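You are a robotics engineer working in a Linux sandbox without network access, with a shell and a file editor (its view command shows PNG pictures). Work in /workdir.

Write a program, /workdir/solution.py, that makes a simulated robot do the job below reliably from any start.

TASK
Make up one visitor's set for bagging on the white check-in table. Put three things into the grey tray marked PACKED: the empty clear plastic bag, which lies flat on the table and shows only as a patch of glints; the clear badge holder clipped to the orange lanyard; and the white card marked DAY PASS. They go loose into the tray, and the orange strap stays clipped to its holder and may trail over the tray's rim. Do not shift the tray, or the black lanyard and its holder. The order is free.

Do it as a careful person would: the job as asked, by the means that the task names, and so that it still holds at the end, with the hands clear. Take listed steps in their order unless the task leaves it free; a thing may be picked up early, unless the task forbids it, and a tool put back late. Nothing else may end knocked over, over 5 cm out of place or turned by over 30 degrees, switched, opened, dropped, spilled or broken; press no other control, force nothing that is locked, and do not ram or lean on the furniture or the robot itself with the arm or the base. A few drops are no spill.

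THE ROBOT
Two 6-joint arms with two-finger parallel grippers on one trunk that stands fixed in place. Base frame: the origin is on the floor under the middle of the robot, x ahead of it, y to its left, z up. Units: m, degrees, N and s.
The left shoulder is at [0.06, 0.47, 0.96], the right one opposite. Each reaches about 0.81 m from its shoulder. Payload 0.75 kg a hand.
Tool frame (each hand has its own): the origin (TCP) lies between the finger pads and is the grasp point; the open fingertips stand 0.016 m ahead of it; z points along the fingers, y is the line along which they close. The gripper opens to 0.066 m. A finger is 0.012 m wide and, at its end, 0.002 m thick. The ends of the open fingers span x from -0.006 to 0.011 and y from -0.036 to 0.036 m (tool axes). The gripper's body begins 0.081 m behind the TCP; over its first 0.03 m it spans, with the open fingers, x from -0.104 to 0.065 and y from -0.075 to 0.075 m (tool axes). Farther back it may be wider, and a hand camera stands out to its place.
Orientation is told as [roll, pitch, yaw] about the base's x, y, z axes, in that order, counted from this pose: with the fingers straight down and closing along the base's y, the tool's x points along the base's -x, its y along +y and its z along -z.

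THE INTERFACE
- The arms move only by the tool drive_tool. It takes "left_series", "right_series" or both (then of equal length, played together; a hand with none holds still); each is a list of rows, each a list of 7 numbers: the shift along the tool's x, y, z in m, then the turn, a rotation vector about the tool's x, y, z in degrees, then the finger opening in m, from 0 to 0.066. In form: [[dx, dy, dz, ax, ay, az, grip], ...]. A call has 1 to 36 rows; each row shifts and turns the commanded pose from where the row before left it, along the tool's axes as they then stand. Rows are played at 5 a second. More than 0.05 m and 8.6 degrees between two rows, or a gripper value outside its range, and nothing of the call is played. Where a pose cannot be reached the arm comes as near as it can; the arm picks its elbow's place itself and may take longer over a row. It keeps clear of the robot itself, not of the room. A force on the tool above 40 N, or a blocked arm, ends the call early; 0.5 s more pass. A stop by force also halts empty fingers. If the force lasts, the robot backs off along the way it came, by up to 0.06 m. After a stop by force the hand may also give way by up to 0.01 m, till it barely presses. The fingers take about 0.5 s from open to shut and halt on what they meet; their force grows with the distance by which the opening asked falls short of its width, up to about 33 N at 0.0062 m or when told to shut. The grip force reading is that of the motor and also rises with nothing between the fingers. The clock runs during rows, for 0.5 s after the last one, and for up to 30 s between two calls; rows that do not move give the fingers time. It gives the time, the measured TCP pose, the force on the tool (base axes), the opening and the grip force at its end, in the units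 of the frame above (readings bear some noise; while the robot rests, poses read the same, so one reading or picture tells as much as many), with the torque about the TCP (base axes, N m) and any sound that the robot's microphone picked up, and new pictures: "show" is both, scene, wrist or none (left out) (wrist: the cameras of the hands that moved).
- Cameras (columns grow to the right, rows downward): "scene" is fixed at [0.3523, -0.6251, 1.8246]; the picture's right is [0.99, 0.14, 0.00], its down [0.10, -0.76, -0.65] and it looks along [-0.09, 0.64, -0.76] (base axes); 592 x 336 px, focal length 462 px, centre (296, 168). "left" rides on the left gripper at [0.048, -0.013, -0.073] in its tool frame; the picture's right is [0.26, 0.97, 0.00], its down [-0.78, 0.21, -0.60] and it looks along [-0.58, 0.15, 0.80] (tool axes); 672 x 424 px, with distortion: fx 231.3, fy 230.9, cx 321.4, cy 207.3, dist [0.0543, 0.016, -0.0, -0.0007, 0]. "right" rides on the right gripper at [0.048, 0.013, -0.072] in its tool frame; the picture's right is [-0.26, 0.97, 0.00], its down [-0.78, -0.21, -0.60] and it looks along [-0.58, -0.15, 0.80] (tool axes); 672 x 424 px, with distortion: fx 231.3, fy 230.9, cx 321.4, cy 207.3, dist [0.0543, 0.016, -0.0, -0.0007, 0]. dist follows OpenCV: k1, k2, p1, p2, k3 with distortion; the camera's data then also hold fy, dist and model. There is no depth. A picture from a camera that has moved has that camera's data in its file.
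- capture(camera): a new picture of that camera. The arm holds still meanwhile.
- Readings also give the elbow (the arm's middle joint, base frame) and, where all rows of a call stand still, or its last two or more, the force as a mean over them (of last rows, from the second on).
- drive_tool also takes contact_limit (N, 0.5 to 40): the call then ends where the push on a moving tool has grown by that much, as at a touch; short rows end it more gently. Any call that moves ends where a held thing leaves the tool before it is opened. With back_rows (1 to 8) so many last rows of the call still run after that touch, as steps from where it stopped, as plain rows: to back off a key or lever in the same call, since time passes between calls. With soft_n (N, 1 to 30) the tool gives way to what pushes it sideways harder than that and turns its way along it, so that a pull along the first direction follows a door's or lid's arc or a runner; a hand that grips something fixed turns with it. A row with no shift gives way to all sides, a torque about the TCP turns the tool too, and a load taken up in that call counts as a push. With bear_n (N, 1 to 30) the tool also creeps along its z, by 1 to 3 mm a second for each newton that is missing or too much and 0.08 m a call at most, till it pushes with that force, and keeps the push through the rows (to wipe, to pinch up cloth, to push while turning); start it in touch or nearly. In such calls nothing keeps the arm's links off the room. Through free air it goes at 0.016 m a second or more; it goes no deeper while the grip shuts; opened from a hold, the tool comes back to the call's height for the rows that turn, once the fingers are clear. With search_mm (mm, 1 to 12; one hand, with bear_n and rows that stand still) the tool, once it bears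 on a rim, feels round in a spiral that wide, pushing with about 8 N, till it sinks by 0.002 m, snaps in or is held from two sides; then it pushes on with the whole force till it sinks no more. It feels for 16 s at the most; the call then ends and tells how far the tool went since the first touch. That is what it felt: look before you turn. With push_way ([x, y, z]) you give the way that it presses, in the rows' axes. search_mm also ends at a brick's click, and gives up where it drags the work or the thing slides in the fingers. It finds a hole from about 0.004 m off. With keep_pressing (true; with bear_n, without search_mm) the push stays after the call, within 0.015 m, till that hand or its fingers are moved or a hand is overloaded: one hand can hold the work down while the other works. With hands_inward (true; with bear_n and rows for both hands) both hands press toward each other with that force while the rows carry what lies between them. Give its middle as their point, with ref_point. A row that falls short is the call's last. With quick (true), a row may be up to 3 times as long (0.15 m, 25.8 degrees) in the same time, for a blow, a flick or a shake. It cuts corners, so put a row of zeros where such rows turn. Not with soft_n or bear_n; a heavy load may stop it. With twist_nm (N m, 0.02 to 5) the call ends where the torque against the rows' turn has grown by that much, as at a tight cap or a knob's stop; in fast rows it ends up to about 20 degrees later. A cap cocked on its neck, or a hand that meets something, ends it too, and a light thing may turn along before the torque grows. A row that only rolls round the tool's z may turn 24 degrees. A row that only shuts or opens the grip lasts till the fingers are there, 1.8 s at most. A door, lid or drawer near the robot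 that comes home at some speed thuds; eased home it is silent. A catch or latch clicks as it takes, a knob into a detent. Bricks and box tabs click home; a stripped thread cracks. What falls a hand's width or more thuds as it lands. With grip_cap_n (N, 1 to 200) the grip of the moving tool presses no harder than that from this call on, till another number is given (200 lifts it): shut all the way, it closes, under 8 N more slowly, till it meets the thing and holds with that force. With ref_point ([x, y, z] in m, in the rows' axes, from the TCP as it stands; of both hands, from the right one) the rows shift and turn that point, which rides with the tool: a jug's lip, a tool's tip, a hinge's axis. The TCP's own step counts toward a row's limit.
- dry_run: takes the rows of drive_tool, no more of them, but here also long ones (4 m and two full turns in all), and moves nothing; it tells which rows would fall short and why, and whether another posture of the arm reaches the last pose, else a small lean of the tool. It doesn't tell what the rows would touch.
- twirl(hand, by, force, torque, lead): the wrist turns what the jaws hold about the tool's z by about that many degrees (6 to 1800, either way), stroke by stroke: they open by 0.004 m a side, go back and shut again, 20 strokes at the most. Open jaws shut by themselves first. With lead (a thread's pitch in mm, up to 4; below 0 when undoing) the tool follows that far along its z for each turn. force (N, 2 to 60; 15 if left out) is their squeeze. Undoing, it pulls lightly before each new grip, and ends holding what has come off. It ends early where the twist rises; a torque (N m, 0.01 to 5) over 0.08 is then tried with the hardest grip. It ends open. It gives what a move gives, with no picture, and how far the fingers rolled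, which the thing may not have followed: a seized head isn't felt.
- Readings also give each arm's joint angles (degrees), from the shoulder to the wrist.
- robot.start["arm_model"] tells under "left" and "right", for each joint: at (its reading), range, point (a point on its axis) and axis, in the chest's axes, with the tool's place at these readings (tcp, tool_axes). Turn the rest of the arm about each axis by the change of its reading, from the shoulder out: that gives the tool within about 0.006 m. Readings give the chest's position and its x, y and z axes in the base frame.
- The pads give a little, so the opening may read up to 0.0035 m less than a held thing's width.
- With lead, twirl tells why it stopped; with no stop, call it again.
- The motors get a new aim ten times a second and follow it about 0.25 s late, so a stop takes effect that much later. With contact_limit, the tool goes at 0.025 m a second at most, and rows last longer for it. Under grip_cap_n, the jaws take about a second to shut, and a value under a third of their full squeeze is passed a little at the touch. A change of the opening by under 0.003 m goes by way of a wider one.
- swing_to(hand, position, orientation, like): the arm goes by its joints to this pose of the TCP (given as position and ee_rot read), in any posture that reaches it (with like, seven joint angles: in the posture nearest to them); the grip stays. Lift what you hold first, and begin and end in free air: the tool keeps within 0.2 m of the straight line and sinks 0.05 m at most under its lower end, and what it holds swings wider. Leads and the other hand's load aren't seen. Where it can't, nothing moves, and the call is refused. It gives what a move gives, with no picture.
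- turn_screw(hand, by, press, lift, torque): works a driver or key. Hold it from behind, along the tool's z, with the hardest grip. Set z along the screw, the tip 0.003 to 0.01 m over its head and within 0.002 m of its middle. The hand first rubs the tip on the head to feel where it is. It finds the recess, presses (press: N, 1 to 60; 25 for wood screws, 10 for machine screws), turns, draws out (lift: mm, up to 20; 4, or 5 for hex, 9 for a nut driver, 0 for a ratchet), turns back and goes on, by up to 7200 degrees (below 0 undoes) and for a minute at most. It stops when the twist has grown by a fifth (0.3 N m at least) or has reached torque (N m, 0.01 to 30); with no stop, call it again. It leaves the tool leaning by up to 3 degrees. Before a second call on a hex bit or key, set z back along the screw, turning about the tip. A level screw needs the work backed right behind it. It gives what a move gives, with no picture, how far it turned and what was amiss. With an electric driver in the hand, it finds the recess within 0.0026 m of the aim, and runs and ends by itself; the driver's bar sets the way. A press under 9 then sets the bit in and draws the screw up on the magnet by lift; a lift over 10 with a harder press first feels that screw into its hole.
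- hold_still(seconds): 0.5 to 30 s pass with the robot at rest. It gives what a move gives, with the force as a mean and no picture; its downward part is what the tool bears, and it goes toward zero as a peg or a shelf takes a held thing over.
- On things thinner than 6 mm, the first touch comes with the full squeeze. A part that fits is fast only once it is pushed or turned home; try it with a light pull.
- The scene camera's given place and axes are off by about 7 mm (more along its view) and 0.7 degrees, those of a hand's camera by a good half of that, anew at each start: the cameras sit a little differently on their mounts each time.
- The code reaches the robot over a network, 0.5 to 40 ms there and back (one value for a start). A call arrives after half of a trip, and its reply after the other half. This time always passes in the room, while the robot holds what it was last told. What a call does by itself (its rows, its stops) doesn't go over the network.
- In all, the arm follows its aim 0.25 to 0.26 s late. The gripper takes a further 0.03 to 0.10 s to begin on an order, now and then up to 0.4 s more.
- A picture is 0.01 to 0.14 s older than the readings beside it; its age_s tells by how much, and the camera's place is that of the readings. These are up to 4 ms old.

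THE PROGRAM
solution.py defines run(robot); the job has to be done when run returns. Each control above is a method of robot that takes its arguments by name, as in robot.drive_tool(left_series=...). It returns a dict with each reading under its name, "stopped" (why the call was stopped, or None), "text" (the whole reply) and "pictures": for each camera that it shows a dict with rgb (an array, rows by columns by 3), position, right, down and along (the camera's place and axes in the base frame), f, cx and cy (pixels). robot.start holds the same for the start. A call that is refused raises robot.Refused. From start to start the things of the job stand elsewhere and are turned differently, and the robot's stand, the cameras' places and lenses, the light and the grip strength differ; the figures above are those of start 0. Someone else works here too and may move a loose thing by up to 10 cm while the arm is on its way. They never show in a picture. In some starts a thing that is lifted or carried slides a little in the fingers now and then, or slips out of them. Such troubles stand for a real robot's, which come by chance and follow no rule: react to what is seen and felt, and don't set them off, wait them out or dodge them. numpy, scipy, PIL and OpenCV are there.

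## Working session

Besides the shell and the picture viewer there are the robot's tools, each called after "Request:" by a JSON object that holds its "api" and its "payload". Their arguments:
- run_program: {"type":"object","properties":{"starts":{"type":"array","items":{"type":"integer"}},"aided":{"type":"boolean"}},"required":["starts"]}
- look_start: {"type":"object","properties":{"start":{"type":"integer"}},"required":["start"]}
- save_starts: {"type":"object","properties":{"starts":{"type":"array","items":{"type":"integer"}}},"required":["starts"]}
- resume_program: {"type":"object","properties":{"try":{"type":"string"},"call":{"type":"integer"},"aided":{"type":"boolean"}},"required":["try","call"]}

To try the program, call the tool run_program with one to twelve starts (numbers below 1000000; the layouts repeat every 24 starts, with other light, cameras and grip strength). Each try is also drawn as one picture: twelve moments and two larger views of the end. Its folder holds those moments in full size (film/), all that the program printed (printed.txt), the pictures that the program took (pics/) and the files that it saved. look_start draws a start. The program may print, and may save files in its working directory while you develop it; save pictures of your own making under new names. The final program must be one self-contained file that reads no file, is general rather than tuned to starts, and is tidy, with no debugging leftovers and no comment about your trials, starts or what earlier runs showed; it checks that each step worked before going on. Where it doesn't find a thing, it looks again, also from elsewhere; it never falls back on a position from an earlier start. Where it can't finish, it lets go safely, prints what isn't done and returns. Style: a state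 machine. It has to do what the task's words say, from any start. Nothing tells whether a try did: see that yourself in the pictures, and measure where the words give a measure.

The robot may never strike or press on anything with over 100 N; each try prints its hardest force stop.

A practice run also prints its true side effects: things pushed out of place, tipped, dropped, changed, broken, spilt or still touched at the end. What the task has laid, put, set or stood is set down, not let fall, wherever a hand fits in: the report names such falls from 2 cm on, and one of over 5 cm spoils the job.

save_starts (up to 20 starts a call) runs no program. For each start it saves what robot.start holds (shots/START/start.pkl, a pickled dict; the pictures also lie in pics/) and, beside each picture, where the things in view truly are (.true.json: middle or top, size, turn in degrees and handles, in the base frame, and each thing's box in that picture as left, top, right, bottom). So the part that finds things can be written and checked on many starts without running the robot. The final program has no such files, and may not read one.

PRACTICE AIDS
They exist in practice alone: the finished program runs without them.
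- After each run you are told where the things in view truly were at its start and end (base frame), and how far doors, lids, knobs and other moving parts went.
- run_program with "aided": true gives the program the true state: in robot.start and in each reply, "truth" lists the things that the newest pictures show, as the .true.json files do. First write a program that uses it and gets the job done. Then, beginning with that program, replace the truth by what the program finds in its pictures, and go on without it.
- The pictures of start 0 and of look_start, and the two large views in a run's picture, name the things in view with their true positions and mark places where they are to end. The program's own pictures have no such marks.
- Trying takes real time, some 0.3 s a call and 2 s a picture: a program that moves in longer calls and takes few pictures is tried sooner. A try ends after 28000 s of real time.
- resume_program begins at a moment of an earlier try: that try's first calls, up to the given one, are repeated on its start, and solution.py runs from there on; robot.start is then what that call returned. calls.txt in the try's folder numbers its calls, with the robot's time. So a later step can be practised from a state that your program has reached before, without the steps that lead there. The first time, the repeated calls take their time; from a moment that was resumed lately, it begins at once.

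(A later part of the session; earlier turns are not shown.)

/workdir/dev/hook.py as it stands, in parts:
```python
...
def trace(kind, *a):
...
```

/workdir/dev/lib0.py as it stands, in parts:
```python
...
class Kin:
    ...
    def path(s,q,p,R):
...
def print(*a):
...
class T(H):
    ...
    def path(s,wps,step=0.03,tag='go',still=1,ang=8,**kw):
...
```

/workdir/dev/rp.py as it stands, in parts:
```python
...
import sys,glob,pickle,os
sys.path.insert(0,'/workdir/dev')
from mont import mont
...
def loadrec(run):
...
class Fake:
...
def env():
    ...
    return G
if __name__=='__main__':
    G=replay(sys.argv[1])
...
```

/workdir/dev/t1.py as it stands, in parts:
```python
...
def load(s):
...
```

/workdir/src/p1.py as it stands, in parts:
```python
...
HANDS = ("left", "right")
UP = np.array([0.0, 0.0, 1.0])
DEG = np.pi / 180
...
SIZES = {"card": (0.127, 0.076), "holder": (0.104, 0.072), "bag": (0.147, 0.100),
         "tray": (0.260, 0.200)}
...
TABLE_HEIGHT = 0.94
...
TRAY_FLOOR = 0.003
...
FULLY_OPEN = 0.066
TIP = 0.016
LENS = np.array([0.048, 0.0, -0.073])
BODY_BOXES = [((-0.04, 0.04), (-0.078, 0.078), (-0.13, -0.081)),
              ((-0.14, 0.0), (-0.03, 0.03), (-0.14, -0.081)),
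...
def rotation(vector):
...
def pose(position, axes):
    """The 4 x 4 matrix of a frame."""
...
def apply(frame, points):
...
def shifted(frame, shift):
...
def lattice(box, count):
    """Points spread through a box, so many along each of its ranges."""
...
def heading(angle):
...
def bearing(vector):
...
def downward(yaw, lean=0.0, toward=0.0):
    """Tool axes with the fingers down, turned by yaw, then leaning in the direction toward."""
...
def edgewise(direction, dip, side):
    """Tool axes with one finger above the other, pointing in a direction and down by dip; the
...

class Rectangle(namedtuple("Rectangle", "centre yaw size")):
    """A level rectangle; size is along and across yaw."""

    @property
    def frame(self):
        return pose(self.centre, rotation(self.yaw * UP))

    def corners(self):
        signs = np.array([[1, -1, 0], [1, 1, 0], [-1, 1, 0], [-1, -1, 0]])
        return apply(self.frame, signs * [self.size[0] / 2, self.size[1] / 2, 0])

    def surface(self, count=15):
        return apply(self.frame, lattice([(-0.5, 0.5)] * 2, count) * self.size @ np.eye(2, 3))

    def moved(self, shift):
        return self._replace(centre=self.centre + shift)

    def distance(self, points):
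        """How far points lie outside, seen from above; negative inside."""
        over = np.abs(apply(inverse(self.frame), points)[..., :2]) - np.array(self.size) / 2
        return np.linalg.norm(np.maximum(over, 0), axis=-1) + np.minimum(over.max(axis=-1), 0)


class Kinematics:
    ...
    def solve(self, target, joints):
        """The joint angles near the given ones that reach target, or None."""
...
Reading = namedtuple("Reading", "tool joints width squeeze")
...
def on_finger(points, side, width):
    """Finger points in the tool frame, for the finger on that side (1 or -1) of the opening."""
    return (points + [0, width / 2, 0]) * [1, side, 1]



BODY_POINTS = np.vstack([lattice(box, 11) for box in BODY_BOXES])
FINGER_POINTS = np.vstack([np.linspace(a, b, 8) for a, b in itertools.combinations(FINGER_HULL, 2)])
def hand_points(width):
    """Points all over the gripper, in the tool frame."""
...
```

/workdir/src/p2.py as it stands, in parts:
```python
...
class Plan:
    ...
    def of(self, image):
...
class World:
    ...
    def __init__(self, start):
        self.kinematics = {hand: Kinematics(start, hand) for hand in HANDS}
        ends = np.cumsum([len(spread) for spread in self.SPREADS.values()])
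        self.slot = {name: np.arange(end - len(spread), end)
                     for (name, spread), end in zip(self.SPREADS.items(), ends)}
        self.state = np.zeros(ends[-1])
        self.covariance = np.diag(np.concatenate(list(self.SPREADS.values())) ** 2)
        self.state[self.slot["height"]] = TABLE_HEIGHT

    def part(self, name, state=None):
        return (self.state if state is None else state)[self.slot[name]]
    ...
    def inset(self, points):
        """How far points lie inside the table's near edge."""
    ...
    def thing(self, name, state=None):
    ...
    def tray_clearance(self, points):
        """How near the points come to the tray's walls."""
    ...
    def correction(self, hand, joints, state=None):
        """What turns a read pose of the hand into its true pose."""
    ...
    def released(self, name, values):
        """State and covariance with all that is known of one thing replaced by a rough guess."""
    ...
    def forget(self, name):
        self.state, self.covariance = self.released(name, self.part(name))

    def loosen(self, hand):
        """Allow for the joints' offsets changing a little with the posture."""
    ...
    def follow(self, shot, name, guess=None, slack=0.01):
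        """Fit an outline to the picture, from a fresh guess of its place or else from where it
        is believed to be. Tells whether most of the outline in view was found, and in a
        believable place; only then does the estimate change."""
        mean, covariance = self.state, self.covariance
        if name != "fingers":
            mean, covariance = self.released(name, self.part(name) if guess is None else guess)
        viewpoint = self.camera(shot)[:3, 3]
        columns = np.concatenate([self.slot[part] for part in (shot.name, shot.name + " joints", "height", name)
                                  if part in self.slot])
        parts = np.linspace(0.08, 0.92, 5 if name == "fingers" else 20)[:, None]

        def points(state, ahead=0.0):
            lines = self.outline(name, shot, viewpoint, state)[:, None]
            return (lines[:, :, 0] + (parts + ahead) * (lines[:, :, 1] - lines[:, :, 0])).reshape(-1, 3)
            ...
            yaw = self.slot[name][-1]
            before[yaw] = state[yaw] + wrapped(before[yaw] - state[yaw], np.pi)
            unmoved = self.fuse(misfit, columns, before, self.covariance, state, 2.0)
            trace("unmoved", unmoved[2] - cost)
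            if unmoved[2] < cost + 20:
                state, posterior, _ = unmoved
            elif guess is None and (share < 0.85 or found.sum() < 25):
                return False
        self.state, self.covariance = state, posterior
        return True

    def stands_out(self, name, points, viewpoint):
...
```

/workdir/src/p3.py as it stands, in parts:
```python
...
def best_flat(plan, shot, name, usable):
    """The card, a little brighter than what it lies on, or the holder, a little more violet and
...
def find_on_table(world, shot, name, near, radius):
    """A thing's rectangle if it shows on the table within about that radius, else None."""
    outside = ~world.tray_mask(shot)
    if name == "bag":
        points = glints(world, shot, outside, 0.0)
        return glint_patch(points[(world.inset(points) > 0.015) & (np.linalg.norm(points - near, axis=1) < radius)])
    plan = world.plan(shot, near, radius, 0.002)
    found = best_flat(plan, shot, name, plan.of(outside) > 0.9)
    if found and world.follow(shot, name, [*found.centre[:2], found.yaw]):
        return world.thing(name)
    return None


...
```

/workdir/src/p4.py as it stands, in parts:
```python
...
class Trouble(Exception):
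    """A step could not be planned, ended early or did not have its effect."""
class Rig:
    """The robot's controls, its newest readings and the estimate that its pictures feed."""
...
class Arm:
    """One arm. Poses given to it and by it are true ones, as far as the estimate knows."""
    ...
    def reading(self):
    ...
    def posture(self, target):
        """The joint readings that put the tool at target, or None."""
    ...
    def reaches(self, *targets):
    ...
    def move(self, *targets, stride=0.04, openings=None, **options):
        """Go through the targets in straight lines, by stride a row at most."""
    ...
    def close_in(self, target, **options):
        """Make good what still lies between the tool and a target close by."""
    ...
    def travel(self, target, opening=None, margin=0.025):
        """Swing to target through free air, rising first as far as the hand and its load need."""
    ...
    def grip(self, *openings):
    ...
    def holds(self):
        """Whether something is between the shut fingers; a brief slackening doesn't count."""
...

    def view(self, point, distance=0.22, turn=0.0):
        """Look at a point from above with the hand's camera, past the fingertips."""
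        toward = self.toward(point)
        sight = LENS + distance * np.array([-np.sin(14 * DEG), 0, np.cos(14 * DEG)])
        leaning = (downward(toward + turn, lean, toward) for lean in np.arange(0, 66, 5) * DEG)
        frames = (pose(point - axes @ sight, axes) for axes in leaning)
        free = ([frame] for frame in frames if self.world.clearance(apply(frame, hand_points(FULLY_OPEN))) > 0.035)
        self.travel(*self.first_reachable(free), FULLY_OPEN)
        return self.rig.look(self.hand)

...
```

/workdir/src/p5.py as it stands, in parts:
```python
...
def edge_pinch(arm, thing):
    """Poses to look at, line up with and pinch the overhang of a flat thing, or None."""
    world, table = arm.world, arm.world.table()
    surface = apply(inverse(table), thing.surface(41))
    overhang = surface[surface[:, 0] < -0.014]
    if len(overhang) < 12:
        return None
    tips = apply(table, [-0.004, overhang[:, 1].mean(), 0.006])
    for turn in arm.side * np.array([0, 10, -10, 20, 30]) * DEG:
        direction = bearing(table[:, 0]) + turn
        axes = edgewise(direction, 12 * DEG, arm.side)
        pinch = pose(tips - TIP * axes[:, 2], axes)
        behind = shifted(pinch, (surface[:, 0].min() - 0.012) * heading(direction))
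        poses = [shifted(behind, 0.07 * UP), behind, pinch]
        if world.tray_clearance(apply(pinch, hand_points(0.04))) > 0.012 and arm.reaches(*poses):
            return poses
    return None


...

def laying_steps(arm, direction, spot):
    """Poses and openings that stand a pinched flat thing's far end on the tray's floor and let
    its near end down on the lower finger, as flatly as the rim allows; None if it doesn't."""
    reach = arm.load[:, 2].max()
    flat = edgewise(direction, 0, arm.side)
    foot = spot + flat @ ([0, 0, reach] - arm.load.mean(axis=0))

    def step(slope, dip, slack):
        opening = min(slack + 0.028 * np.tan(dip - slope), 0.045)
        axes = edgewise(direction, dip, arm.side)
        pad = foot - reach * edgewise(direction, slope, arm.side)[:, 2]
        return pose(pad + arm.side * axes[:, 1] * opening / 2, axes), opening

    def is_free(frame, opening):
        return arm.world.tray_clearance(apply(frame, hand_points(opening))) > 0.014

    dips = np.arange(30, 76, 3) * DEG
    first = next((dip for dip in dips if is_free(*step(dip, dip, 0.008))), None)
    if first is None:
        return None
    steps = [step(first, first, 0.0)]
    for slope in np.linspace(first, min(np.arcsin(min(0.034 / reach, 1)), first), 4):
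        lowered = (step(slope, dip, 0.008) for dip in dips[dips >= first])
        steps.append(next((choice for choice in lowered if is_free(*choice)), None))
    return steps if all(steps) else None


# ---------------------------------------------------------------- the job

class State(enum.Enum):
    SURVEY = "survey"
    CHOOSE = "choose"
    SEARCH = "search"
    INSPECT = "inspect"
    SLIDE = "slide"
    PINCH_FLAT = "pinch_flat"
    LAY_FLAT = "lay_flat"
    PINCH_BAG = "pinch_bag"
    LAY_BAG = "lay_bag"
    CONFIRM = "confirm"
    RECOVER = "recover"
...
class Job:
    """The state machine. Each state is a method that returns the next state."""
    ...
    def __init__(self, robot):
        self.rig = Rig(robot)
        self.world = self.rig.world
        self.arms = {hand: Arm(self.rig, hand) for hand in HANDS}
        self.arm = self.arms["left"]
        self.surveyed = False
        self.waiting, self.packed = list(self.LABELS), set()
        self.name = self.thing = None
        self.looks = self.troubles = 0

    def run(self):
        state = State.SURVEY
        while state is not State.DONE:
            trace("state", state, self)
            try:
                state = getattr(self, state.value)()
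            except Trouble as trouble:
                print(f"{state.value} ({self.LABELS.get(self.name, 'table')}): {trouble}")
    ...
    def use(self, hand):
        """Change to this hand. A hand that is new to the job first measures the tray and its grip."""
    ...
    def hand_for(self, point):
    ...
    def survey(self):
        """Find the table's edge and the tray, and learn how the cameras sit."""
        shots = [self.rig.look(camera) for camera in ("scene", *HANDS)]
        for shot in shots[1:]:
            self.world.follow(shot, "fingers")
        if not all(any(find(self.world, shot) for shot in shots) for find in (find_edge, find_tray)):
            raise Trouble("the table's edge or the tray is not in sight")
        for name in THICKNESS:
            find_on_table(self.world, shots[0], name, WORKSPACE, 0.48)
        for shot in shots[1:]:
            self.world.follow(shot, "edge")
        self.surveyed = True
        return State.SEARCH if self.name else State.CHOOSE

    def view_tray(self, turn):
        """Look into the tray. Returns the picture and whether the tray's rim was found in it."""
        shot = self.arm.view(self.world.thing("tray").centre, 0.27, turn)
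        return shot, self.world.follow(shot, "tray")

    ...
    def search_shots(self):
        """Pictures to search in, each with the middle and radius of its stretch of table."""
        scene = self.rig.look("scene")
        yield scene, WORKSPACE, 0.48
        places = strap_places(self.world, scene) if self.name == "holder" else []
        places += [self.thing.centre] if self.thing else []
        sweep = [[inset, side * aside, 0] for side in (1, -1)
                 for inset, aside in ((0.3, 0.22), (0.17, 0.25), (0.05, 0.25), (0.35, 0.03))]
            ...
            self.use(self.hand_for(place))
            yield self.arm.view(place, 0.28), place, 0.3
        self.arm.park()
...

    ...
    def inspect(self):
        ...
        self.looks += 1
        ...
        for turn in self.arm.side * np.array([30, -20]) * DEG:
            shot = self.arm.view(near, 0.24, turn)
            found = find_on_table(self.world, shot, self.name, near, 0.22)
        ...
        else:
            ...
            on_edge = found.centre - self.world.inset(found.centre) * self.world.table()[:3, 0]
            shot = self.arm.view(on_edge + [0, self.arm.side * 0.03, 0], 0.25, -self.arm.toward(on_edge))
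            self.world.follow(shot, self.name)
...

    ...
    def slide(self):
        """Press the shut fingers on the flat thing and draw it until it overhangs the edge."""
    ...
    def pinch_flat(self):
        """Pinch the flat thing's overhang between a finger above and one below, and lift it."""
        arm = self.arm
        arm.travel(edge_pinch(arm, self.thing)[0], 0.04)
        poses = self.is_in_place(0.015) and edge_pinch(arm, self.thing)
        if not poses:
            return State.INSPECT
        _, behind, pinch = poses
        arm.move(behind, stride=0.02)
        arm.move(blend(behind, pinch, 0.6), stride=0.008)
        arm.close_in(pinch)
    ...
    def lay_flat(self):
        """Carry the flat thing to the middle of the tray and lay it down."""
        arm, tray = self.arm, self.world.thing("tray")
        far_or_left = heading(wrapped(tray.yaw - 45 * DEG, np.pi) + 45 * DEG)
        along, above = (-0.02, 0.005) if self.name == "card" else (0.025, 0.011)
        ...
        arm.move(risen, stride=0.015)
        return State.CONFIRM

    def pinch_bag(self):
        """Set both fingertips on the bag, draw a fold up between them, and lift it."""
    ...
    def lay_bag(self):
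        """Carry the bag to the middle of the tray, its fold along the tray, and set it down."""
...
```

```bash
cd /workdir && cat > dev/ed.py <<'E'
def sub(f,a,b,n=1):
    p=f'/workdir/src/{f}.py';s=open(p).read()
    assert s.count(a)==n,(f,s.count(a),a[:70])
    open(p,'w').write(s.replace(a,b))
def between(f,a,b,new):
    p=f'/workdir/src/{f}.py';s=open(p).read()
    assert s.count(a)==1,(f,s.count(a),a)
    i=s.index(a);j=s.index(b,i+1) if b else len(s)
    open(p,'w').write(s[:i]+new+s[j:])
E
cat > /tmp/e.py <<'E'
import sys;sys.path.insert(0,'/workdir/dev')
from ed import *
sub('p2','''        self.state[self.slot["height"]] = TABLE_HEIGHT
''','''        self.state[self.slot["height"]] = TABLE_HEIGHT
        self.placed = set()
''')
sub('p2','''        self.state, self.covariance = self.released(name, self.part(name))
''','''        self.state, self.covariance = self.released(name, self.part(name))
        self.placed.discard(name)
''')
sub('p2','''        if name != "fingers":
            before = self.state.copy()''','''        if name in self.placed:
            before = self.state.copy()''')
sub('p2','''        self.state, self.covariance = state, posterior
        return True''','''        self.state, self.covariance = state, posterior
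        self.placed |= {name} & self.slot.keys()
        return True''')
sub('p5','''        for shot in shots[1:]:
            self.world.follow(shot, "edge")
''','')
E
python /tmp/e.py; OMP_NUM_THREADS=1 python dev/t4.py | cut -d']' -f2- 
```

```text
 1 1 edge -4 -2.1 sd 18 tray [6 1 -90] [[7 5 0] [4 0 0] None]
 1 1 edge -16 -0.3 sd 30 tray [-13 -1 -88] [[-13 1 -1] [-19 2 -1] [3 -6 90]]
 1 1 edge 2 -0.5 sd 19 tray [19 9 89] [[4 4 -1] None None]
 1 1 edge -6 -0.6 sd 19 tray [-10 -1 87] [[-1 0 -1] None [1 -3 89]]
 1 1 edge -24 -0.2 sd 24 tray [-19 -2 89] [[-22 3 0] [-27 -6 -1] [-10 1 86]]
 1 1 edge 10 0.5 sd 19 tray [14 -24 88] [[12 -10 0] [10 -14 0] None]
 1 1 edge 4 -0.5 sd 17 tray [19 -5 89] [[7 -3 0] [1 -7 2] [11 -3 87]]
 1 1 edge 7 0.4 sd 27 tray [2 -5 -90] [[3 -6 1] [6 -2 -1] None]
 1 1 edge 2 0.5 sd 17 tray [2 18 -89] [[-1 15 0] None [1 14 -86]]
 1 1 edge 14 -0.8 sd 32 tray [11 -15 90] [[17 -21 -1] [10 -16 -1] [11 -32 64]]
 1 1 edge -2 0.3 sd 19 tray [-2 -7 -89] [[-4 -6 0] [-2 -7 0] [-3 -1 87]]
 1 1 edge 0 -0.3 sd 22 tray [6 20 90] [[4 14 1] [-1 19 0] [13 23 77]]
 1 1 edge 10 0.1 sd 19 tray [32 -4 -90] [[10 0 1] [9 -5 0] [14 0 -76]]
 1 1 edge 7 0.5 sd 24 tray [4 2 -90] [[3 3 1] [6 1 -1] [11 -7 23]]
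 1 1 edge -1 -0.3 sd 23 tray [3 -9 -89] [[0 -10 -1] [-4 -9 -1] [5 -14 -89]]
 1 1 edge -1 0.7 sd 17 tray [-9 9 -89] [[-6 2 0] [-89 -136 89] [-8 4 -88]]
 1 1 edge 10 -0.5 sd 20 tray [13 -1 90] [[12 -3 0] [8 1 -1] [40 1 72]]
 1 1 edge -4 -0.2 sd 31 tray [-1 16 89] [[-2 20 -2] [-7 17 -1] [27 17 89]]
 1 1 edge 5 0.2 sd 19 tray [2 -17 -90] [[1 -20 -1] [-3 -15 -1] [11 -22 77]]
 1 1 edge 8 0.5 sd 19 tray [17 -6 89] [[4 -6 0] [8 -6 0] [13 -8 -89]]
 1 1 edge -19 -0.6 sd 17 tray [-4 3 89] [[-15 2 -1] None [-22 1 82]]
 1 1 edge -6 -0.2 sd 18 tray [-10 13 89] [[-4 12 -1] None [-6 19 -81]]
 1 1 edge -23 0.4 sd 21 tray [0 -9 89] [[-23 -4 1] [-23 -9 0] [13 -12 24]]
 1 1 edge 0 -0.1 sd 19 tray [20 15 90] [[0 22 0] [-4 14 -1] [12 18 86]]
 1 1 edge -5 -0.2 sd 18 tray [-7 -5 90] [[-3 -4 0] [-7 -9 -1] [6 -3 87]]
 1 1 edge -9 0.0 sd 18 tray [-6 12 -90] [[-7 22 1] None None]
 1 1 edge 9 0.3 sd 19 tray [29 -6 -90] [[6 -5 1] [10 -8 0] [11 -7 87]]
 1 1 edge 4 0.5 sd 18 tray [-8 8 -89] [[0 22 -1] [3 1 0] None]
 1 1 edge -3 -0.3 sd 22 tray [15 -9 88] [[-1 -7 0] [-6 -7 0] [2 -14 -87]]
 1 1 edge -13 -0.3 sd 19 tray [-8 -4 90] [[-9 3 -1] [-112 -166 -84] [-4 1 -89]]
 1 1 edge -8 -0.7 sd 19 tray [-6 -1 89] [[-4 -1 -1] None [-3 -2 -89]]
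 1 1 edge 1 -0.2 sd 19 tray [4 -3 86] [[4 3 -1] [-1 1 0] None]
 1 1 edge -20 -0.6 sd 23 tray [-17 3 -90] [[-17 4 -1] None [-8 6 90]]
 1 1 edge 16 0.6 sd 20 tray [10 -6 -89] [[9 -13 1] [0 -3 0] [10 -7 -85]]
 1 1 edge -7 0.9 sd 19 tray [-5 2 -89] [[-11 6 0] [-5 1 2] [0 10 90]]
 1 1 edge 22 0.2 sd 17 tray [37 8 89] [[20 5 -1] None [20 6 -87]]
 1 1 edge 10 0.0 sd 19 tray [12 -8 -90] [[11 -11 1] [12 -10 0] [5 -4 86]]
 1 1 edge -5 0.0 sd 18 tray [-4 17 -90] [[-4 25 0] [-6 16 0] [-3 26 88]]
 1 1 edge 2 -0.1 sd 19 tray [-11 0 88] [[-1 -3 -1] [-76 -136 87] [6 -9 90]]
 1 1 edge 10 0.8 sd 17 tray [25 -2 89] [[7 -7 0] [-71 -152 -88] [2 -1 86]]
```

```bash
cd /workdir && cat > /tmp/a.py <<'E'
import sys;sys.path.insert(0,'dev')
from rp import *
G=env();globals().update({k:v for k,v in G.items() if not k.startswith('__')})
np.set_printoptions(precision=0)
d,R=loadrec('010_start6')
rig=Rig(Fake(R));w=rig.world;w.state[w.slot['tray']]=[.45,.082,90*DEG];w.state[w.slot['edge']]=[.35,0]
arm=Arm(rig,'right')
print(arm.kinematics.shoulder*1000)
arm.load=lattice([(-.036,.036),(0,0),(0.0,.104)],5)
for off in(.025,0,-.03):
 for dr in range(-30,91,15):
  st=laying_steps(arm,dr*DEG,np.array([.45,.082+off,.954])-0.012*heading(dr*DEG))
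  print(off,dr,st and [(round(np.arcsin(-f[2,2])/DEG),None if arm.posture(f) is None else arm.posture(f)/DEG) for f in (shifted(st[0][0],.05*UP),st[-1][0])])
E
python /tmp/a.py; python - <<'E'
import json
for s in range(24):
    th={}
    for c in['scene','left','right']:
        for t in json.load(open(f'/workdir/shots/{s}/pics/000_{c}.true.json'))['things']: th.setdefault(t['name'],t)
    print(s,*[(th[n]['centre'][:2],th[n].get('yaw')) for n in('packed tray','day pass',"orange lanyard's badge holder")],th['plastic bag']['centre'][:2])
E
```

```text
[  60. -470.  960.]
0.025 -30 [(33, None), (63, None)]
0.025 -15 [(33, None), (69, None)]
0.025 0 [(33, None), (66, None)]
0.025 15 [(33, array([ 71.,  45.,  37., -49.,  67., -27.])), (66, None)]
0.025 30 [(33, array([ 67.,  33.,  59., -44.,  46., -34.])), (60, None)]
0.025 45 [(39, array([ 60.,  31.,  57., -17.,  43., -67.])), (51, array([ 60.,  37.,  56., -12.,  50., -71.]))]
0.025 60 [(39, array([ 54.,  30.,  59.,   7.,  40., -99.])), (51, array([ 55.,  36.,  58.,   5.,  48., -97.]))]
0.025 75 [(39, array([  49.,   34.,   53.,   27.,   49., -126.])), (51, array([  50.,   39.,   52.,   19.,   54., -122.]))]
0.025 90 [(39, array([  44.,   44.,   34.,   37.,   66., -140.])), (48, array([  45.,   45.,   42.,   32.,   64., -142.]))]
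0 -30 [(33, None), (63, None)]
0 -15 [(33, None), (69, None)]
0 0 [(33, None), (66, None)]
0 15 [(33, array([ 70.,  37.,  52., -51.,  62., -22.])), (66, None)]
0 30 [(33, array([ 65.,  27.,  68., -46.,  43., -32.])), (60, array([ 61.,  44.,  40., -16.,  71., -57.]))]
0 45 [(39, array([ 59.,  26.,  66., -17.,  39., -68.])), (51, array([ 58.,  31.,  65., -12.,  46., -72.]))]
0 60 [(39, array([  53.,   25.,   67.,    9.,   37., -102.])), (51, array([  53.,   31.,   66.,    6.,   44., -100.]))]
0 75 [(36, array([  46.,   27.,   67.,   35.,   42., -136.])), (42, array([  47.,   30.,   73.,   34.,   39., -138.]))]
0 90 [(30, array([  40.,   32.,   62.,   56.,   53., -162.])), (45, array([  43.,   38.,   56.,   38.,   58., -150.]))]
-0.03 -30 [(33, None), (63, None)]
-0.03 -15 [(33, None), (69, None)]
-0.03 0 [(33, array([ 71.,  45.,  38., -54.,  79., -16.])), (66, None)]
-0.03 15 [(33, array([ 69.,  30.,  64., -53.,  58., -18.])), (66, array([ 61.,  51.,  25., -17.,  87., -46.]))]
-0.03 30 [(33, array([ 64.,  22.,  78., -48.,  39., -30.])), (60, array([ 59.,  35.,  55., -16.,  64., -57.]))]
-0.03 45 [(33, array([ 57.,  17.,  84., -26.,  24., -60.])), (51, array([ 56.,  26.,  74., -11.,  42., -73.]))]
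-0.03 60 [(33, array([  50.,   17.,   84.,   22.,   23., -116.])), (63, array([  51.,   35.,   55.,    4.,   63., -100.]))]
-0.03 75 [(33, array([  43.,   21.,   78.,   46.,   37., -148.])), (69, array([  49.,   45.,   35.,    9.,   81., -116.]))]
-0.03 90 [(33, array([  38.,   29.,   66.,   53.,   56., -161.])), (66, array([  46.,   49.,   28.,   17.,   85., -133.]))]
0 ([0.36, 0.007], 87.0) ([0.354, 0.235], -56.0) ([0.282, -0.18], 180.0) [0.568, 0.213]
1 ([0.424, 0.135], 176.0) ([0.466, 0.361], 97.0) ([0.332, -0.13], 180.0) [0.618, 0.263]
2 ([0.41, 0.04], -90.0) ([0.349, 0.377], 82.0) ([0.282, -0.18], 180.0) [0.568, 0.213]
3 ([0.467, 0.07], 84.0) ([0.453, 0.421], -26.0) ([0.382, -0.13], 180.0) [0.668, 0.263]
4 ([0.344, 0.075], -91.0) ([0.31, 0.392], -70.0) ([0.282, -0.18], 180.0) [0.568, 0.213]
5 ([0.424, 0.041], -176.0) ([0.445, 0.29], 173.0) ([0.332, -0.18], 180.0) [0.618, 0.213]
6 ([0.45, 0.082], -6.0) ([0.432, 0.321], -83.0) ([0.382, -0.13], 180.0) [0.668, 0.263]
7 ([0.41, 0.09], -90.0) ([0.41, 0.268], 149.0) ([0.282, -0.13], 180.0) [0.568, 0.263]
8 ([0.391, 0.012], -173.0) ([0.408, 0.256], 89.0) ([0.332, -0.18], 180.0) [0.618, 0.213]
9 ([0.51, 0.09], -90.0) ([0.413, 0.42], -123.0) ([0.382, -0.13], 180.0) [0.668, 0.263]
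10 ([0.35, -0.001], -171.0) ([0.327, 0.27], -143.0) ([0.282, -0.23], 180.0) [0.568, 0.163]
11 ([0.41, 0.09], -90.0) ([0.42, 0.28], 1.0) ([0.282, -0.13], 180.0) [0.568, 0.263]
12 ([0.46, 0.04], -90.0) ([0.393, 0.314], -38.0) ([0.332, -0.18], 180.0) [0.618, 0.213]
13 ([0.425, 0.007], -75.0) ([0.391, 0.283], -140.0) ([0.332, -0.18], 180.0) [0.618, 0.213]
14 ([0.395, -0.015], 89.0) ([0.348, 0.355], -74.0) ([0.282, -0.23], 180.0) [0.568, 0.163]
15 ([0.41, -0.01], -90.0) ([0.314, 0.301], -116.0) ([0.282, -0.23], 180.0) [0.568, 0.163]
16 ([0.502, 0.032], -88.0) ([0.444, 0.357], -177.0) ([0.332, -0.18], 180.0) [0.618, 0.213]
17 ([0.46, 0.04], -90.0) ([0.432, 0.347], 6.0) ([0.332, -0.18], 180.0) [0.618, 0.213]
18 ([0.379, -0.027], -88.0) ([0.358, 0.319], 60.0) ([0.282, -0.23], 180.0) [0.568, 0.163]
19 ([0.527, 0.026], -92.0) ([0.441, 0.281], 17.0) ([0.332, -0.18], 180.0) [0.618, 0.213]
20 ([0.37, -0.007], -1.0) ([0.386, 0.287], 51.0) ([0.282, -0.23], 180.0) [0.568, 0.163]
21 ([0.446, -0.031], 103.0) ([0.361, 0.298], -161.0) ([0.282, -0.23], 180.0) [0.568, 0.163]
22 ([0.41, 0.04], -90.0) ([0.314, 0.225], -82.0) ([0.282, -0.18], 180.0) [0.568, 0.213]
23 ([0.42, 0.038], -89.0) ([0.374, 0.369], -75.0) ([0.331, -0.131], 178.0) [0.618, 0.263]
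```

```bash
cd /workdir && cat > /tmp/e.py <<'E'
import sys;sys.path.insert(0,'/workdir/dev')
from ed import *
sub('p1','''LENS = np.array([0.048, 0.0, -0.073])
''','')
sub('p1','''class Rectangle(''','''def sighting(point, axes, gap):
    """The pose that has a point in the camera's view, that far beyond the open fingers."""
    return pose(point - axes @ [-0.01, 0, gap], axes)


class Rectangle(''')
sub('p1','''* [1, side, 1]



''','''* [1, side, 1]


''')
sub('p3','''    found = best_flat(plan, shot, name, plan.of(outside) > 0.9)
    if found and world.follow(''','''    found = best_flat(plan, shot, name, (plan.of(outside) > 0.9) & (world.inset(plan.points) > -0.06))
    if found and world.inset(found.centre) > -0.012 and world.follow(''')
between('p4','    def view(self','        free = (','''    def view(self, point, gap, turn=0.0):
        """Look at a point from above with the hand's camera, past the fingertips."""
        toward = self.toward(point)
        frames = (sighting(point, downward(toward + turn, lean, toward), gap) for lean in np.arange(0, 66, 5) * DEG)
''')
sub('p5','.centre, 0.27, turn)','.centre, 0.19, turn)')
sub('p5','view(place, 0.28)','view(place, 0.2)')
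sub('p5','view(near, 0.24, turn)','view(near, 0.16, turn)')
sub('p5','0], 0.25, -self','0], 0.17, -self')
sub('p5','''    """Poses to look at, line up with and pinch the overhang of a flat thing, or None."""''',
'''    """Poses to look at a flat thing, come down behind its overhang and pinch that, or None."""''')
sub('p5','''        poses = [shifted(behind, 0.07 * UP), behind, pinch]
''','''        lookout = sighting(thing.centre, edgewise(direction, 45 * DEG, arm.side), 0.11)
        poses = [lookout, shifted(behind, 0.06 * UP), behind, pinch]
''')
between('p5','def laying_steps','# ---------------------------------------------------------------- the job','''def laying_steps(arm, direction, spot):
    """Poses and openings that stand a pinched flat thing's far end on the tray's floor, let its
    near end down on the lower finger as flatly as the rim allows, and draw that finger away.
    None if there isn't room."""
    reach = arm.load[:, 2].max()
    flat = edgewise(direction, 0, arm.side)
    lying = pose(spot - flat @ arm.load.mean(axis=0), flat)
    if arm.world.thing("tray").distance(apply(lying, arm.load)).max() > -0.02:
        return None
    foot, away = apply(lying, [0, 0, reach]), 0.012 * UP - 0.02 * heading(direction)

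    def step(slope, dip, slack):
        opening = min(slack + 0.028 * np.tan(dip - slope), 0.045)
        axes = edgewise(direction, dip, arm.side)
        pad = foot - reach * edgewise(direction, slope, arm.side)[:, 2]
        return pose(pad + arm.side * axes[:, 1] * opening / 2, axes), opening

    def is_free(frame, opening):
        points = apply(frame, hand_points(opening))
        return all(arm.world.tray_clearance(points + part * away) > 0.014 for part in (0, 1))

    dips = np.arange(30, 76, 3) * DEG
    first = next((dip for dip in dips if is_free(*step(dip, dip, 0.008))), None)
    if first is None:
        return None
    steps = [step(first, first, 0.0)]
    for slope in np.linspace(first, min(np.arcsin(min(0.034 / reach, 1)), first), 4):
        lowered = (step(slope, dip, 0.008) for dip in dips[dips >= first])
        steps.append(next((choice for choice in lowered if is_free(*choice)), None))
    return [*steps, (shifted(steps[-1][0], away), steps[-1][1])] if all(steps) else None


def laying_plan(arm, above):
    """The flattest laying steps that the arm reaches, with a pose above the first and the last."""
    tray, plans = arm.world.thing("tray"), []
    for turn, ahead in itertools.product(np.arange(-60, 21, 8) * DEG, (0.015, 0, -0.02, -0.04)):
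        direction = arm.toward(tray.centre) - arm.side * turn
        steps = laying_steps(arm, direction, tray.centre + ahead * heading(direction) + (TRAY_FLOOR + above) * UP)
        if steps:
            (first, _), (last, opening) = steps[0], steps[-1]
            risen = shifted(last, 0.05 * UP - 0.02 * last[:3, 2])
            plans.append([(shifted(first, 0.05 * UP), 0.0), *steps, (risen, opening)])
    for plan in sorted(plans, key=lambda plan: -plan[-1][0][2, 2]):
        frames, openings = zip(*plan)
        if arm.reaches(*frames):
            return frames, openings
    raise Trouble("no way to lay it into the tray")


''')
between('p5','        arm, tray = self.arm, self.world.thing("tray")\n        far_or_left','        return State.CONFIRM','''        arm = self.arm
        (above, standing, _, *lowering, risen), openings = laying_plan(arm, 0.005 if self.name == "card" else 0.011)
        arm.travel(above, margin=0.02)
        arm.move(shifted(standing, 0.015 * UP), stride=0.012)
        if not arm.holds():
            raise Trouble("it has slipped out of the fingers")
        arm.close_in(standing)
        trace("snap", self.rig, "scene")
        arm.load = arm.load[:0]
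        arm.grip(openings[2])
        arm.move(*lowering, stride=0.006, openings=openings[3:])
        arm.move(risen, stride=0.015)
''')
sub('p5','''        arm.travel(edge_pinch(arm, self.thing)[0], 0.04)
''','''        arm.travel(edge_pinch(arm, self.thing)[0], FULLY_OPEN)
''')
sub('p5','''        _, behind, pinch = poses
        arm.move(behind, stride=0.02)
''','''        _, above, behind, pinch = poses
        arm.move(above, behind, stride=0.02, openings=[0.04, 0.04])
''')
E
python /tmp/e.py
cat > dev/pl.py <<'E'
"""offline planning test with a perfect robot and true things"""
import sys,json,time;sys.path.insert(0,'/workdir/dev')
from rp import *
from multiprocessing import Pool
G=env();G['_D']['path']='/dev/null';globals().update({k:v for k,v in G.items() if not k.startswith('__')})
np.set_printoptions(precision=0)
def truth(s):
    th={}
    for c in['scene','left','right']:
        for t in json.load(open(f'/workdir/shots/{s}/pics/000_{c}.true.json'))['things']): th.setdefault(t['name'],t)
    return th
def one(a):
    s,seed=a;rng=np.random.default_rng(seed*100+s);st=pickle.load(open(f'/workdir/shots/{s}/start.pkl','rb'));th=truth(s)
    class Ro: start=st
    j=Job(Ro);w=j.world;T=th['packed tray'];out=[];k=1 if seed else 0
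    w.state[w.slot['tray']]=[*T['centre'][:2],(T['yaw']+90)*DEG]+k*rng.normal(0,.006,3);H=th["orange lanyard's badge holder"]
    w.state[w.slot['edge']]=[H['centre'][0]-.032+k*rng.normal(0,.004),0]
    for h in HANDS:w.state[w.slot[h+' joints']]=k*w.OFFSETS*rng.normal(0,1.1,6)
    w.touched=lambda*a:None;j.is_in_place=lambda*a:True
    low={'c':1}
    for arm in j.arms.values():
        def play(rows,arm=arm,**o):
            t=arm.reading.tool;q=arm.reading.joints
            for r in rows:
                t=t@pose(r[:3],rotation(np.array(r[3:6])*DEG));q2=arm.kinematics.solve(t,q)
                if q2 is None or np.any(q2<arm.kinematics.low) or np.any(q2>arm.kinematics.high):out.append('LIMIT')
                q=q if q2 is None else q2
                low['c']=min(low['c'],w.tray_clearance(apply(w.correction(arm.hand,q)@t,np.vstack([hand_points(r[6]),arm.load[:0 if j.name=='bag' else None]]))))
            j.rig.readings[arm.hand]=Reading(arm.aim,q,arm.opening,30)
        arm.play=play;arm.holds=lambda:True;arm.touch_down=lambda t,arm=arm:arm.move(t);arm.empty_squeeze=25
    j.rig.look=lambda c:None
    for n,t in(('card',th['day pass']),('bag',th['plastic bag']),('holder',H)):
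        j.name=n;r=Rectangle(np.r_[t['centre'][:2],.94],t.get('yaw',166)*DEG,SIZES[n]);t0=time.process_time();low['c']=1
        for _ in range(50 if seed>1 else 0):
            m=r.moved(heading(rng.uniform(0,7))*rng.uniform(.04,.1))._replace(yaw=r.yaw+rng.normal(0,.2))
            if w.inset(m.centre)>.03 and w.thing('tray').distance(m.surface()).min()>.003:r=m;break
        j.thing=r;ph='view'
        try:
            j.use(j.hand_for(r.centre))
            for tu in(-45,45):j.arm.view(w.thing('tray').centre,.19,tu*DEG)
            j.arm.view(r.centre,.16,j.arm.side*30*DEG)
            if n=='bag':ph='pinch';j.pinch_bag();ph='lay';j.lay_bag();e=''
            else:
                e=''
                if not edge_pinch(j.arm,j.thing):ph='slide';j.slide();e='s';j.arm.view(j.thing.centre,.16,j.arm.side*30*DEG)
                ph='pinch';assert j.pinch_flat()==State.LAY_FLAT;ph='lay';f=laying_plan(j.arm,.005 if n=='card' else .011)[0];j.lay_flat()
                e+='%d/%d@%d'%(np.arcsin(-f[0][2,2])/DEG+.5,np.arcsin(-f[-1][2,2])/DEG+.5,bearing(f[0][:,2])/DEG)
            ph='confirm';j.arm.view(w.thing('tray').centre,.19,0)
            out.append(f"{n[0]}{j.arm.hand[0]} {e} c{low['c']*1000:.0f}")
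        except Exception as e:
            out.append(f'{n} FAIL {ph} {e!r} {r.centre[:2]*1000} {r.yaw/DEG:.0f}');j.arm.load=j.arm.load[:0]
    return f'{s}.{seed} '+' | '.join(dict.fromkeys(out))
if __name__=='__main__':
    seeds=list(map(int,sys.argv[1:]))
    for l in Pool(2).imap(one,[(s,k) for k in seeds for s in range(24)]):
        if len(seeds)==1 or 'FAIL' in l or 'LIMIT' in l or any(f'c{i} ' in l+' ' for i in range(8)):print(l,flush=True)
E
time OMP_NUM_THREADS=1 python dev/pl.py 0
```

```text
  File "/workdir/dev/pl.py", line 10
    for t in json.load(open(f'/workdir/shots/{s}/pics/000_{c}.true.json'))['things']): th.setdefault(t['name'],t)
                                                                                    ^
SyntaxError: unmatched ')'

real	0m0.022s
user	0m0.017s
sys	0m0.004s
```

```bash
cd /workdir && sed -i "s/\['things'\]): th/['things']: th/" dev/pl.py && time OMP_NUM_THREADS=1 python dev/pl.py 0
```

```text
0.0 cl s39/48@2 c14 | bl  c40 | hr 36/39@-2 c14
1.0 cl s39/48@-6 c15 | bl  c15 | hr 39/48@46 c14
2.0 cl s39/45@1 c14 | bl  c24 | hr 36/42@3 c14
3.0 cl s36/45@0 c14 | bl  c33 | hr 39/48@24 c14
4.0 cl s39/48@-10 c14 | bl  c27 | hr 36/48@18 c13
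5.0 cl s36/51@-37 c14 | bl  c14 | hr 30/48@10 c12
6.0 cl s39/48@-8 c14 | bl  c17 | hr 39/45@74 c15
7.0 cl s33/48@-3 c12 | bl  c23 | hr 39/48@21 c15
8.0 cl s42/45@5 c14 | bl  c36 | hr 30/48@3 c13
9.0 cl s36/48@11 c15 | bl  c23 | hr 39/48@39 c14
10.0 LIMIT | cl s36/48@-78 c15 | bl  c41 | hr 33/48@-1 c14
11.0 card FAIL slide Trouble('no way to slide it to the edge') [420. 280.] 1 | bl  c23 | hr 39/48@21 c15
12.0 cl s36/48@-11 c15 | bl  c21 | hr 39/48@15 c14
13.0 cl s36/51@0 c15 | bl  c22 | hr 39/42@8 c14
14.0 cl s36/48@-3 c15 | bl  c21 | hr 36/42@-6 c13
15.0 card FAIL slide Trouble('no way to slide it to the edge') [314. 301.] -116 | bl  c21 | hr 36/39@0 c14
16.0 cl s36/45@7 c13 | bl  c7 | hr 36/48@20 c13
17.0 cl s36/45@4 c15 | bl  c21 | hr 39/48@15 c14
18.0 cl s36/48@-5 c14 | bl  c21 | hr 36/39@2 c14
19.0 cl s33/48@0 c12 | bl  c5 | hr 36/48@18 c13
20.0 LIMIT | cl s36/51@-68 c15 | bl  c24 | hr 30/48@-3 c13
21.0 cl s36/51@-8 c15 | bl  c6 | hr 36/39@12 c14
22.0 cl s39/45@1 c14 | bl  c24 | hr 36/42@3 c14
23.0 cl s42/48@1 c15 | bl  c31 | hr 36/42@2 c15
real	0m42.421s
user	1m21.768s
sys	0m0.092s
```

```bash
cd /workdir && sed -i "s/out.append('LIMIT')/out.append('LIMIT %s %s'%(sys._getframe(2).f_code.co_name+'<'+sys._getframe(3).f_code.co_name,None if q2 is None else np.nonzero((q2<arm.kinematics.low)|(q2>arm.kinematics.high))[0]))/" dev/pl.py && cat > /tmp/a.py <<'E'
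import sys;sys.path.insert(0,'dev')
from pl import *
print(one((10,0)));print(one((20,0)))
st=pickle.load(open(f'/workdir/shots/11/start.pkl','rb'))
class Ro: start=st
j=Job(Ro);a=j.arm;print(a.kinematics.low/DEG,a.kinematics.high/DEG)
for y in(.14,.18,.22,.26,.3):
  for dr in(-10,0,10,20):
    o=[a.posture(sighting(np.array([.264,y,.94]),edgewise(dr*DEG,d*DEG,1),.11)) for d in(45,55,65)]
    ax=edgewise(dr*DEG,12*DEG,1);o.append(a.posture(pose(np.array([.246,y,.946])-.04*heading(dr*DEG)-TIP*ax[:,2],ax)))
    print(y,dr,*[None if q is None else q/DEG for q in o])
E
python /tmp/a.py | tr -s ' ' | tr -d .
```

```text
100 LIMIT travel<view [3] | LIMIT travel<view [3 5] | cl s36/48@-78 c15 | LIMIT travel<pinch_bag [3 5] | LIMIT <lambda><pinch_bag [3 5] | LIMIT nudge<pinch_bag [3 5] | LIMIT pinch_bag<one [3 5] | LIMIT travel<lay_bag [3 5] | LIMIT travel<lay_bag [3] | LIMIT lay_bag<one [3] | LIMIT nudge<close_in [3] | bl c41 | LIMIT travel<park [3 5] | LIMIT travel<park [3 4 5] | hr 33/48@-1 c14
200 LIMIT travel<view [3] | LIMIT travel<view [3 5] | cl s36/51@-68 c15 | LIMIT travel<pinch_bag [3 5] | LIMIT <lambda><pinch_bag [3 5] | LIMIT nudge<pinch_bag [3 5] | LIMIT pinch_bag<one [3 5] | LIMIT travel<lay_bag [3 5] | LIMIT travel<lay_bag [3] | LIMIT lay_bag<one [3] | LIMIT nudge<close_in [3] | bl c24 | LIMIT travel<park [3 5] | LIMIT travel<park [3 4 5] | hr 30/48@-3 c13
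[-175 -104 2 -175 -105 -175] [175 70 178 175 126 175]
014 -10 [ -88 -120 122 97 135 -92] [ 84 -11 115 -36 69 -5] [ 76 -9 108 -24 72 -19] [102 13 133 -81 81 55]
014 0 [ 93 -4 114 -46 78 16] [ 85 -6 109 -36 76 4] [ 77 -5 104 -25 77 -8] [101 18 123 -74 87 52]
014 10 [ -88 -119 106 91 136 -72] [ 86 -0 103 -35 83 12] [ 78 -1 99 -25 82 1] [ 99 24 114 -68 94 50]
014 20 [ 91 10 97 -41 92 26] [ 85 6 96 -34 89 19] [ 78 3 94 -25 87 10] [ -83 -143 103 76 116 -51]
018 -10 [ -88 -120 129 88 135 -103] [ 83 -19 122 -36 69 -6] [ 73 -17 115 -24 71 -21] [104 8 141 -80 82 59]
018 0 [ 93 -11 122 -46 78 17] [ 85 -13 117 -36 76 4] [ 75 -13 111 -25 76 -10] [103 13 132 -73 87 56]
018 10 [ -88 -120 115 83 136 -82] [ 85 -7 111 -35 82 12] [ 76 -8 107 -25 81 0] [100 19 123 -67 93 54]
018 20 [ 91 2 107 -41 90 28] [ 84 -2 105 -34 87 19] [ 77 -4 102 -25 85 9] [ -82 -147 113 73 115 -57]
022 -10 [ -87 -118 135 79 134 -115] [ 82 -27 129 -35 70 -8] [ 71 -24 121 -23 71 -24] [107 3 149 -79 82 62]
022 0 [ 94 -19 129 -46 78 17] [ 84 -21 124 -36 76 2] [ 73 -20 118 -25 76 -12] [105 9 140 -71 87 60]
022 10 [ -87 -120 122 75 135 -93] [ 84 -15 119 -35 81 11] [ 74 -16 114 -25 80 -2] [102 14 132 -65 92 58]
022 20 [ 91 -5 115 -41 89 29] [ 84 -9 113 -34 86 19] [ 75 -11 110 -25 84 8] [ -82 -151 123 70 114 -63]
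026 -10 [ -87 -114 141 70 132 -127] [ 80 -35 134 -35 71 -12] [ 67 -31 126 -22 72 -29] [110 -2 157 -76 83 65]
026 0 [ 94 -27 136 -46 80 16] [ 82 -29 130 -36 77 0] [ 70 -27 124 -24 76 -16] [107 4 148 -69 87 63]
026 10 [ -87 -120 130 68 132 -103] [ 83 -23 125 -35 81 10] [ 72 -23 120 -25 80 -4] [104 9 140 -64 91 62]
026 20 [ -89 -120 123 67 134 -93] [ 83 -16 120 -34 86 18] [ 72 -19 117 -25 84 6] [ -80 -155 132 67 112 -68]
03 -10 [ -85 -109 146 62 127 -139] [ 77 -44 139 -33 73 -17] [ 61 -39 131 -20 73 -36] [116 -8 164 -71 85 67]
03 0 [ 95 -36 141 -45 83 14] [ 81 -37 135 -35 78 -3] [ 65 -35 129 -23 77 -21] [111 -1 156 -66 88 66]
03 10 [ -86 -117 136 61 128 -113] [ 82 -31 131 -35 83 8] [ 68 -31 126 -25 80 -9] [106 4 148 -62 91 65]
03 20 [ -89 -119 130 60 130 -103] [ 81 -24 127 -34 86 16] [ 69 -26 123 -25 84 2] [ -79 -158 140 64 111 -74]
```

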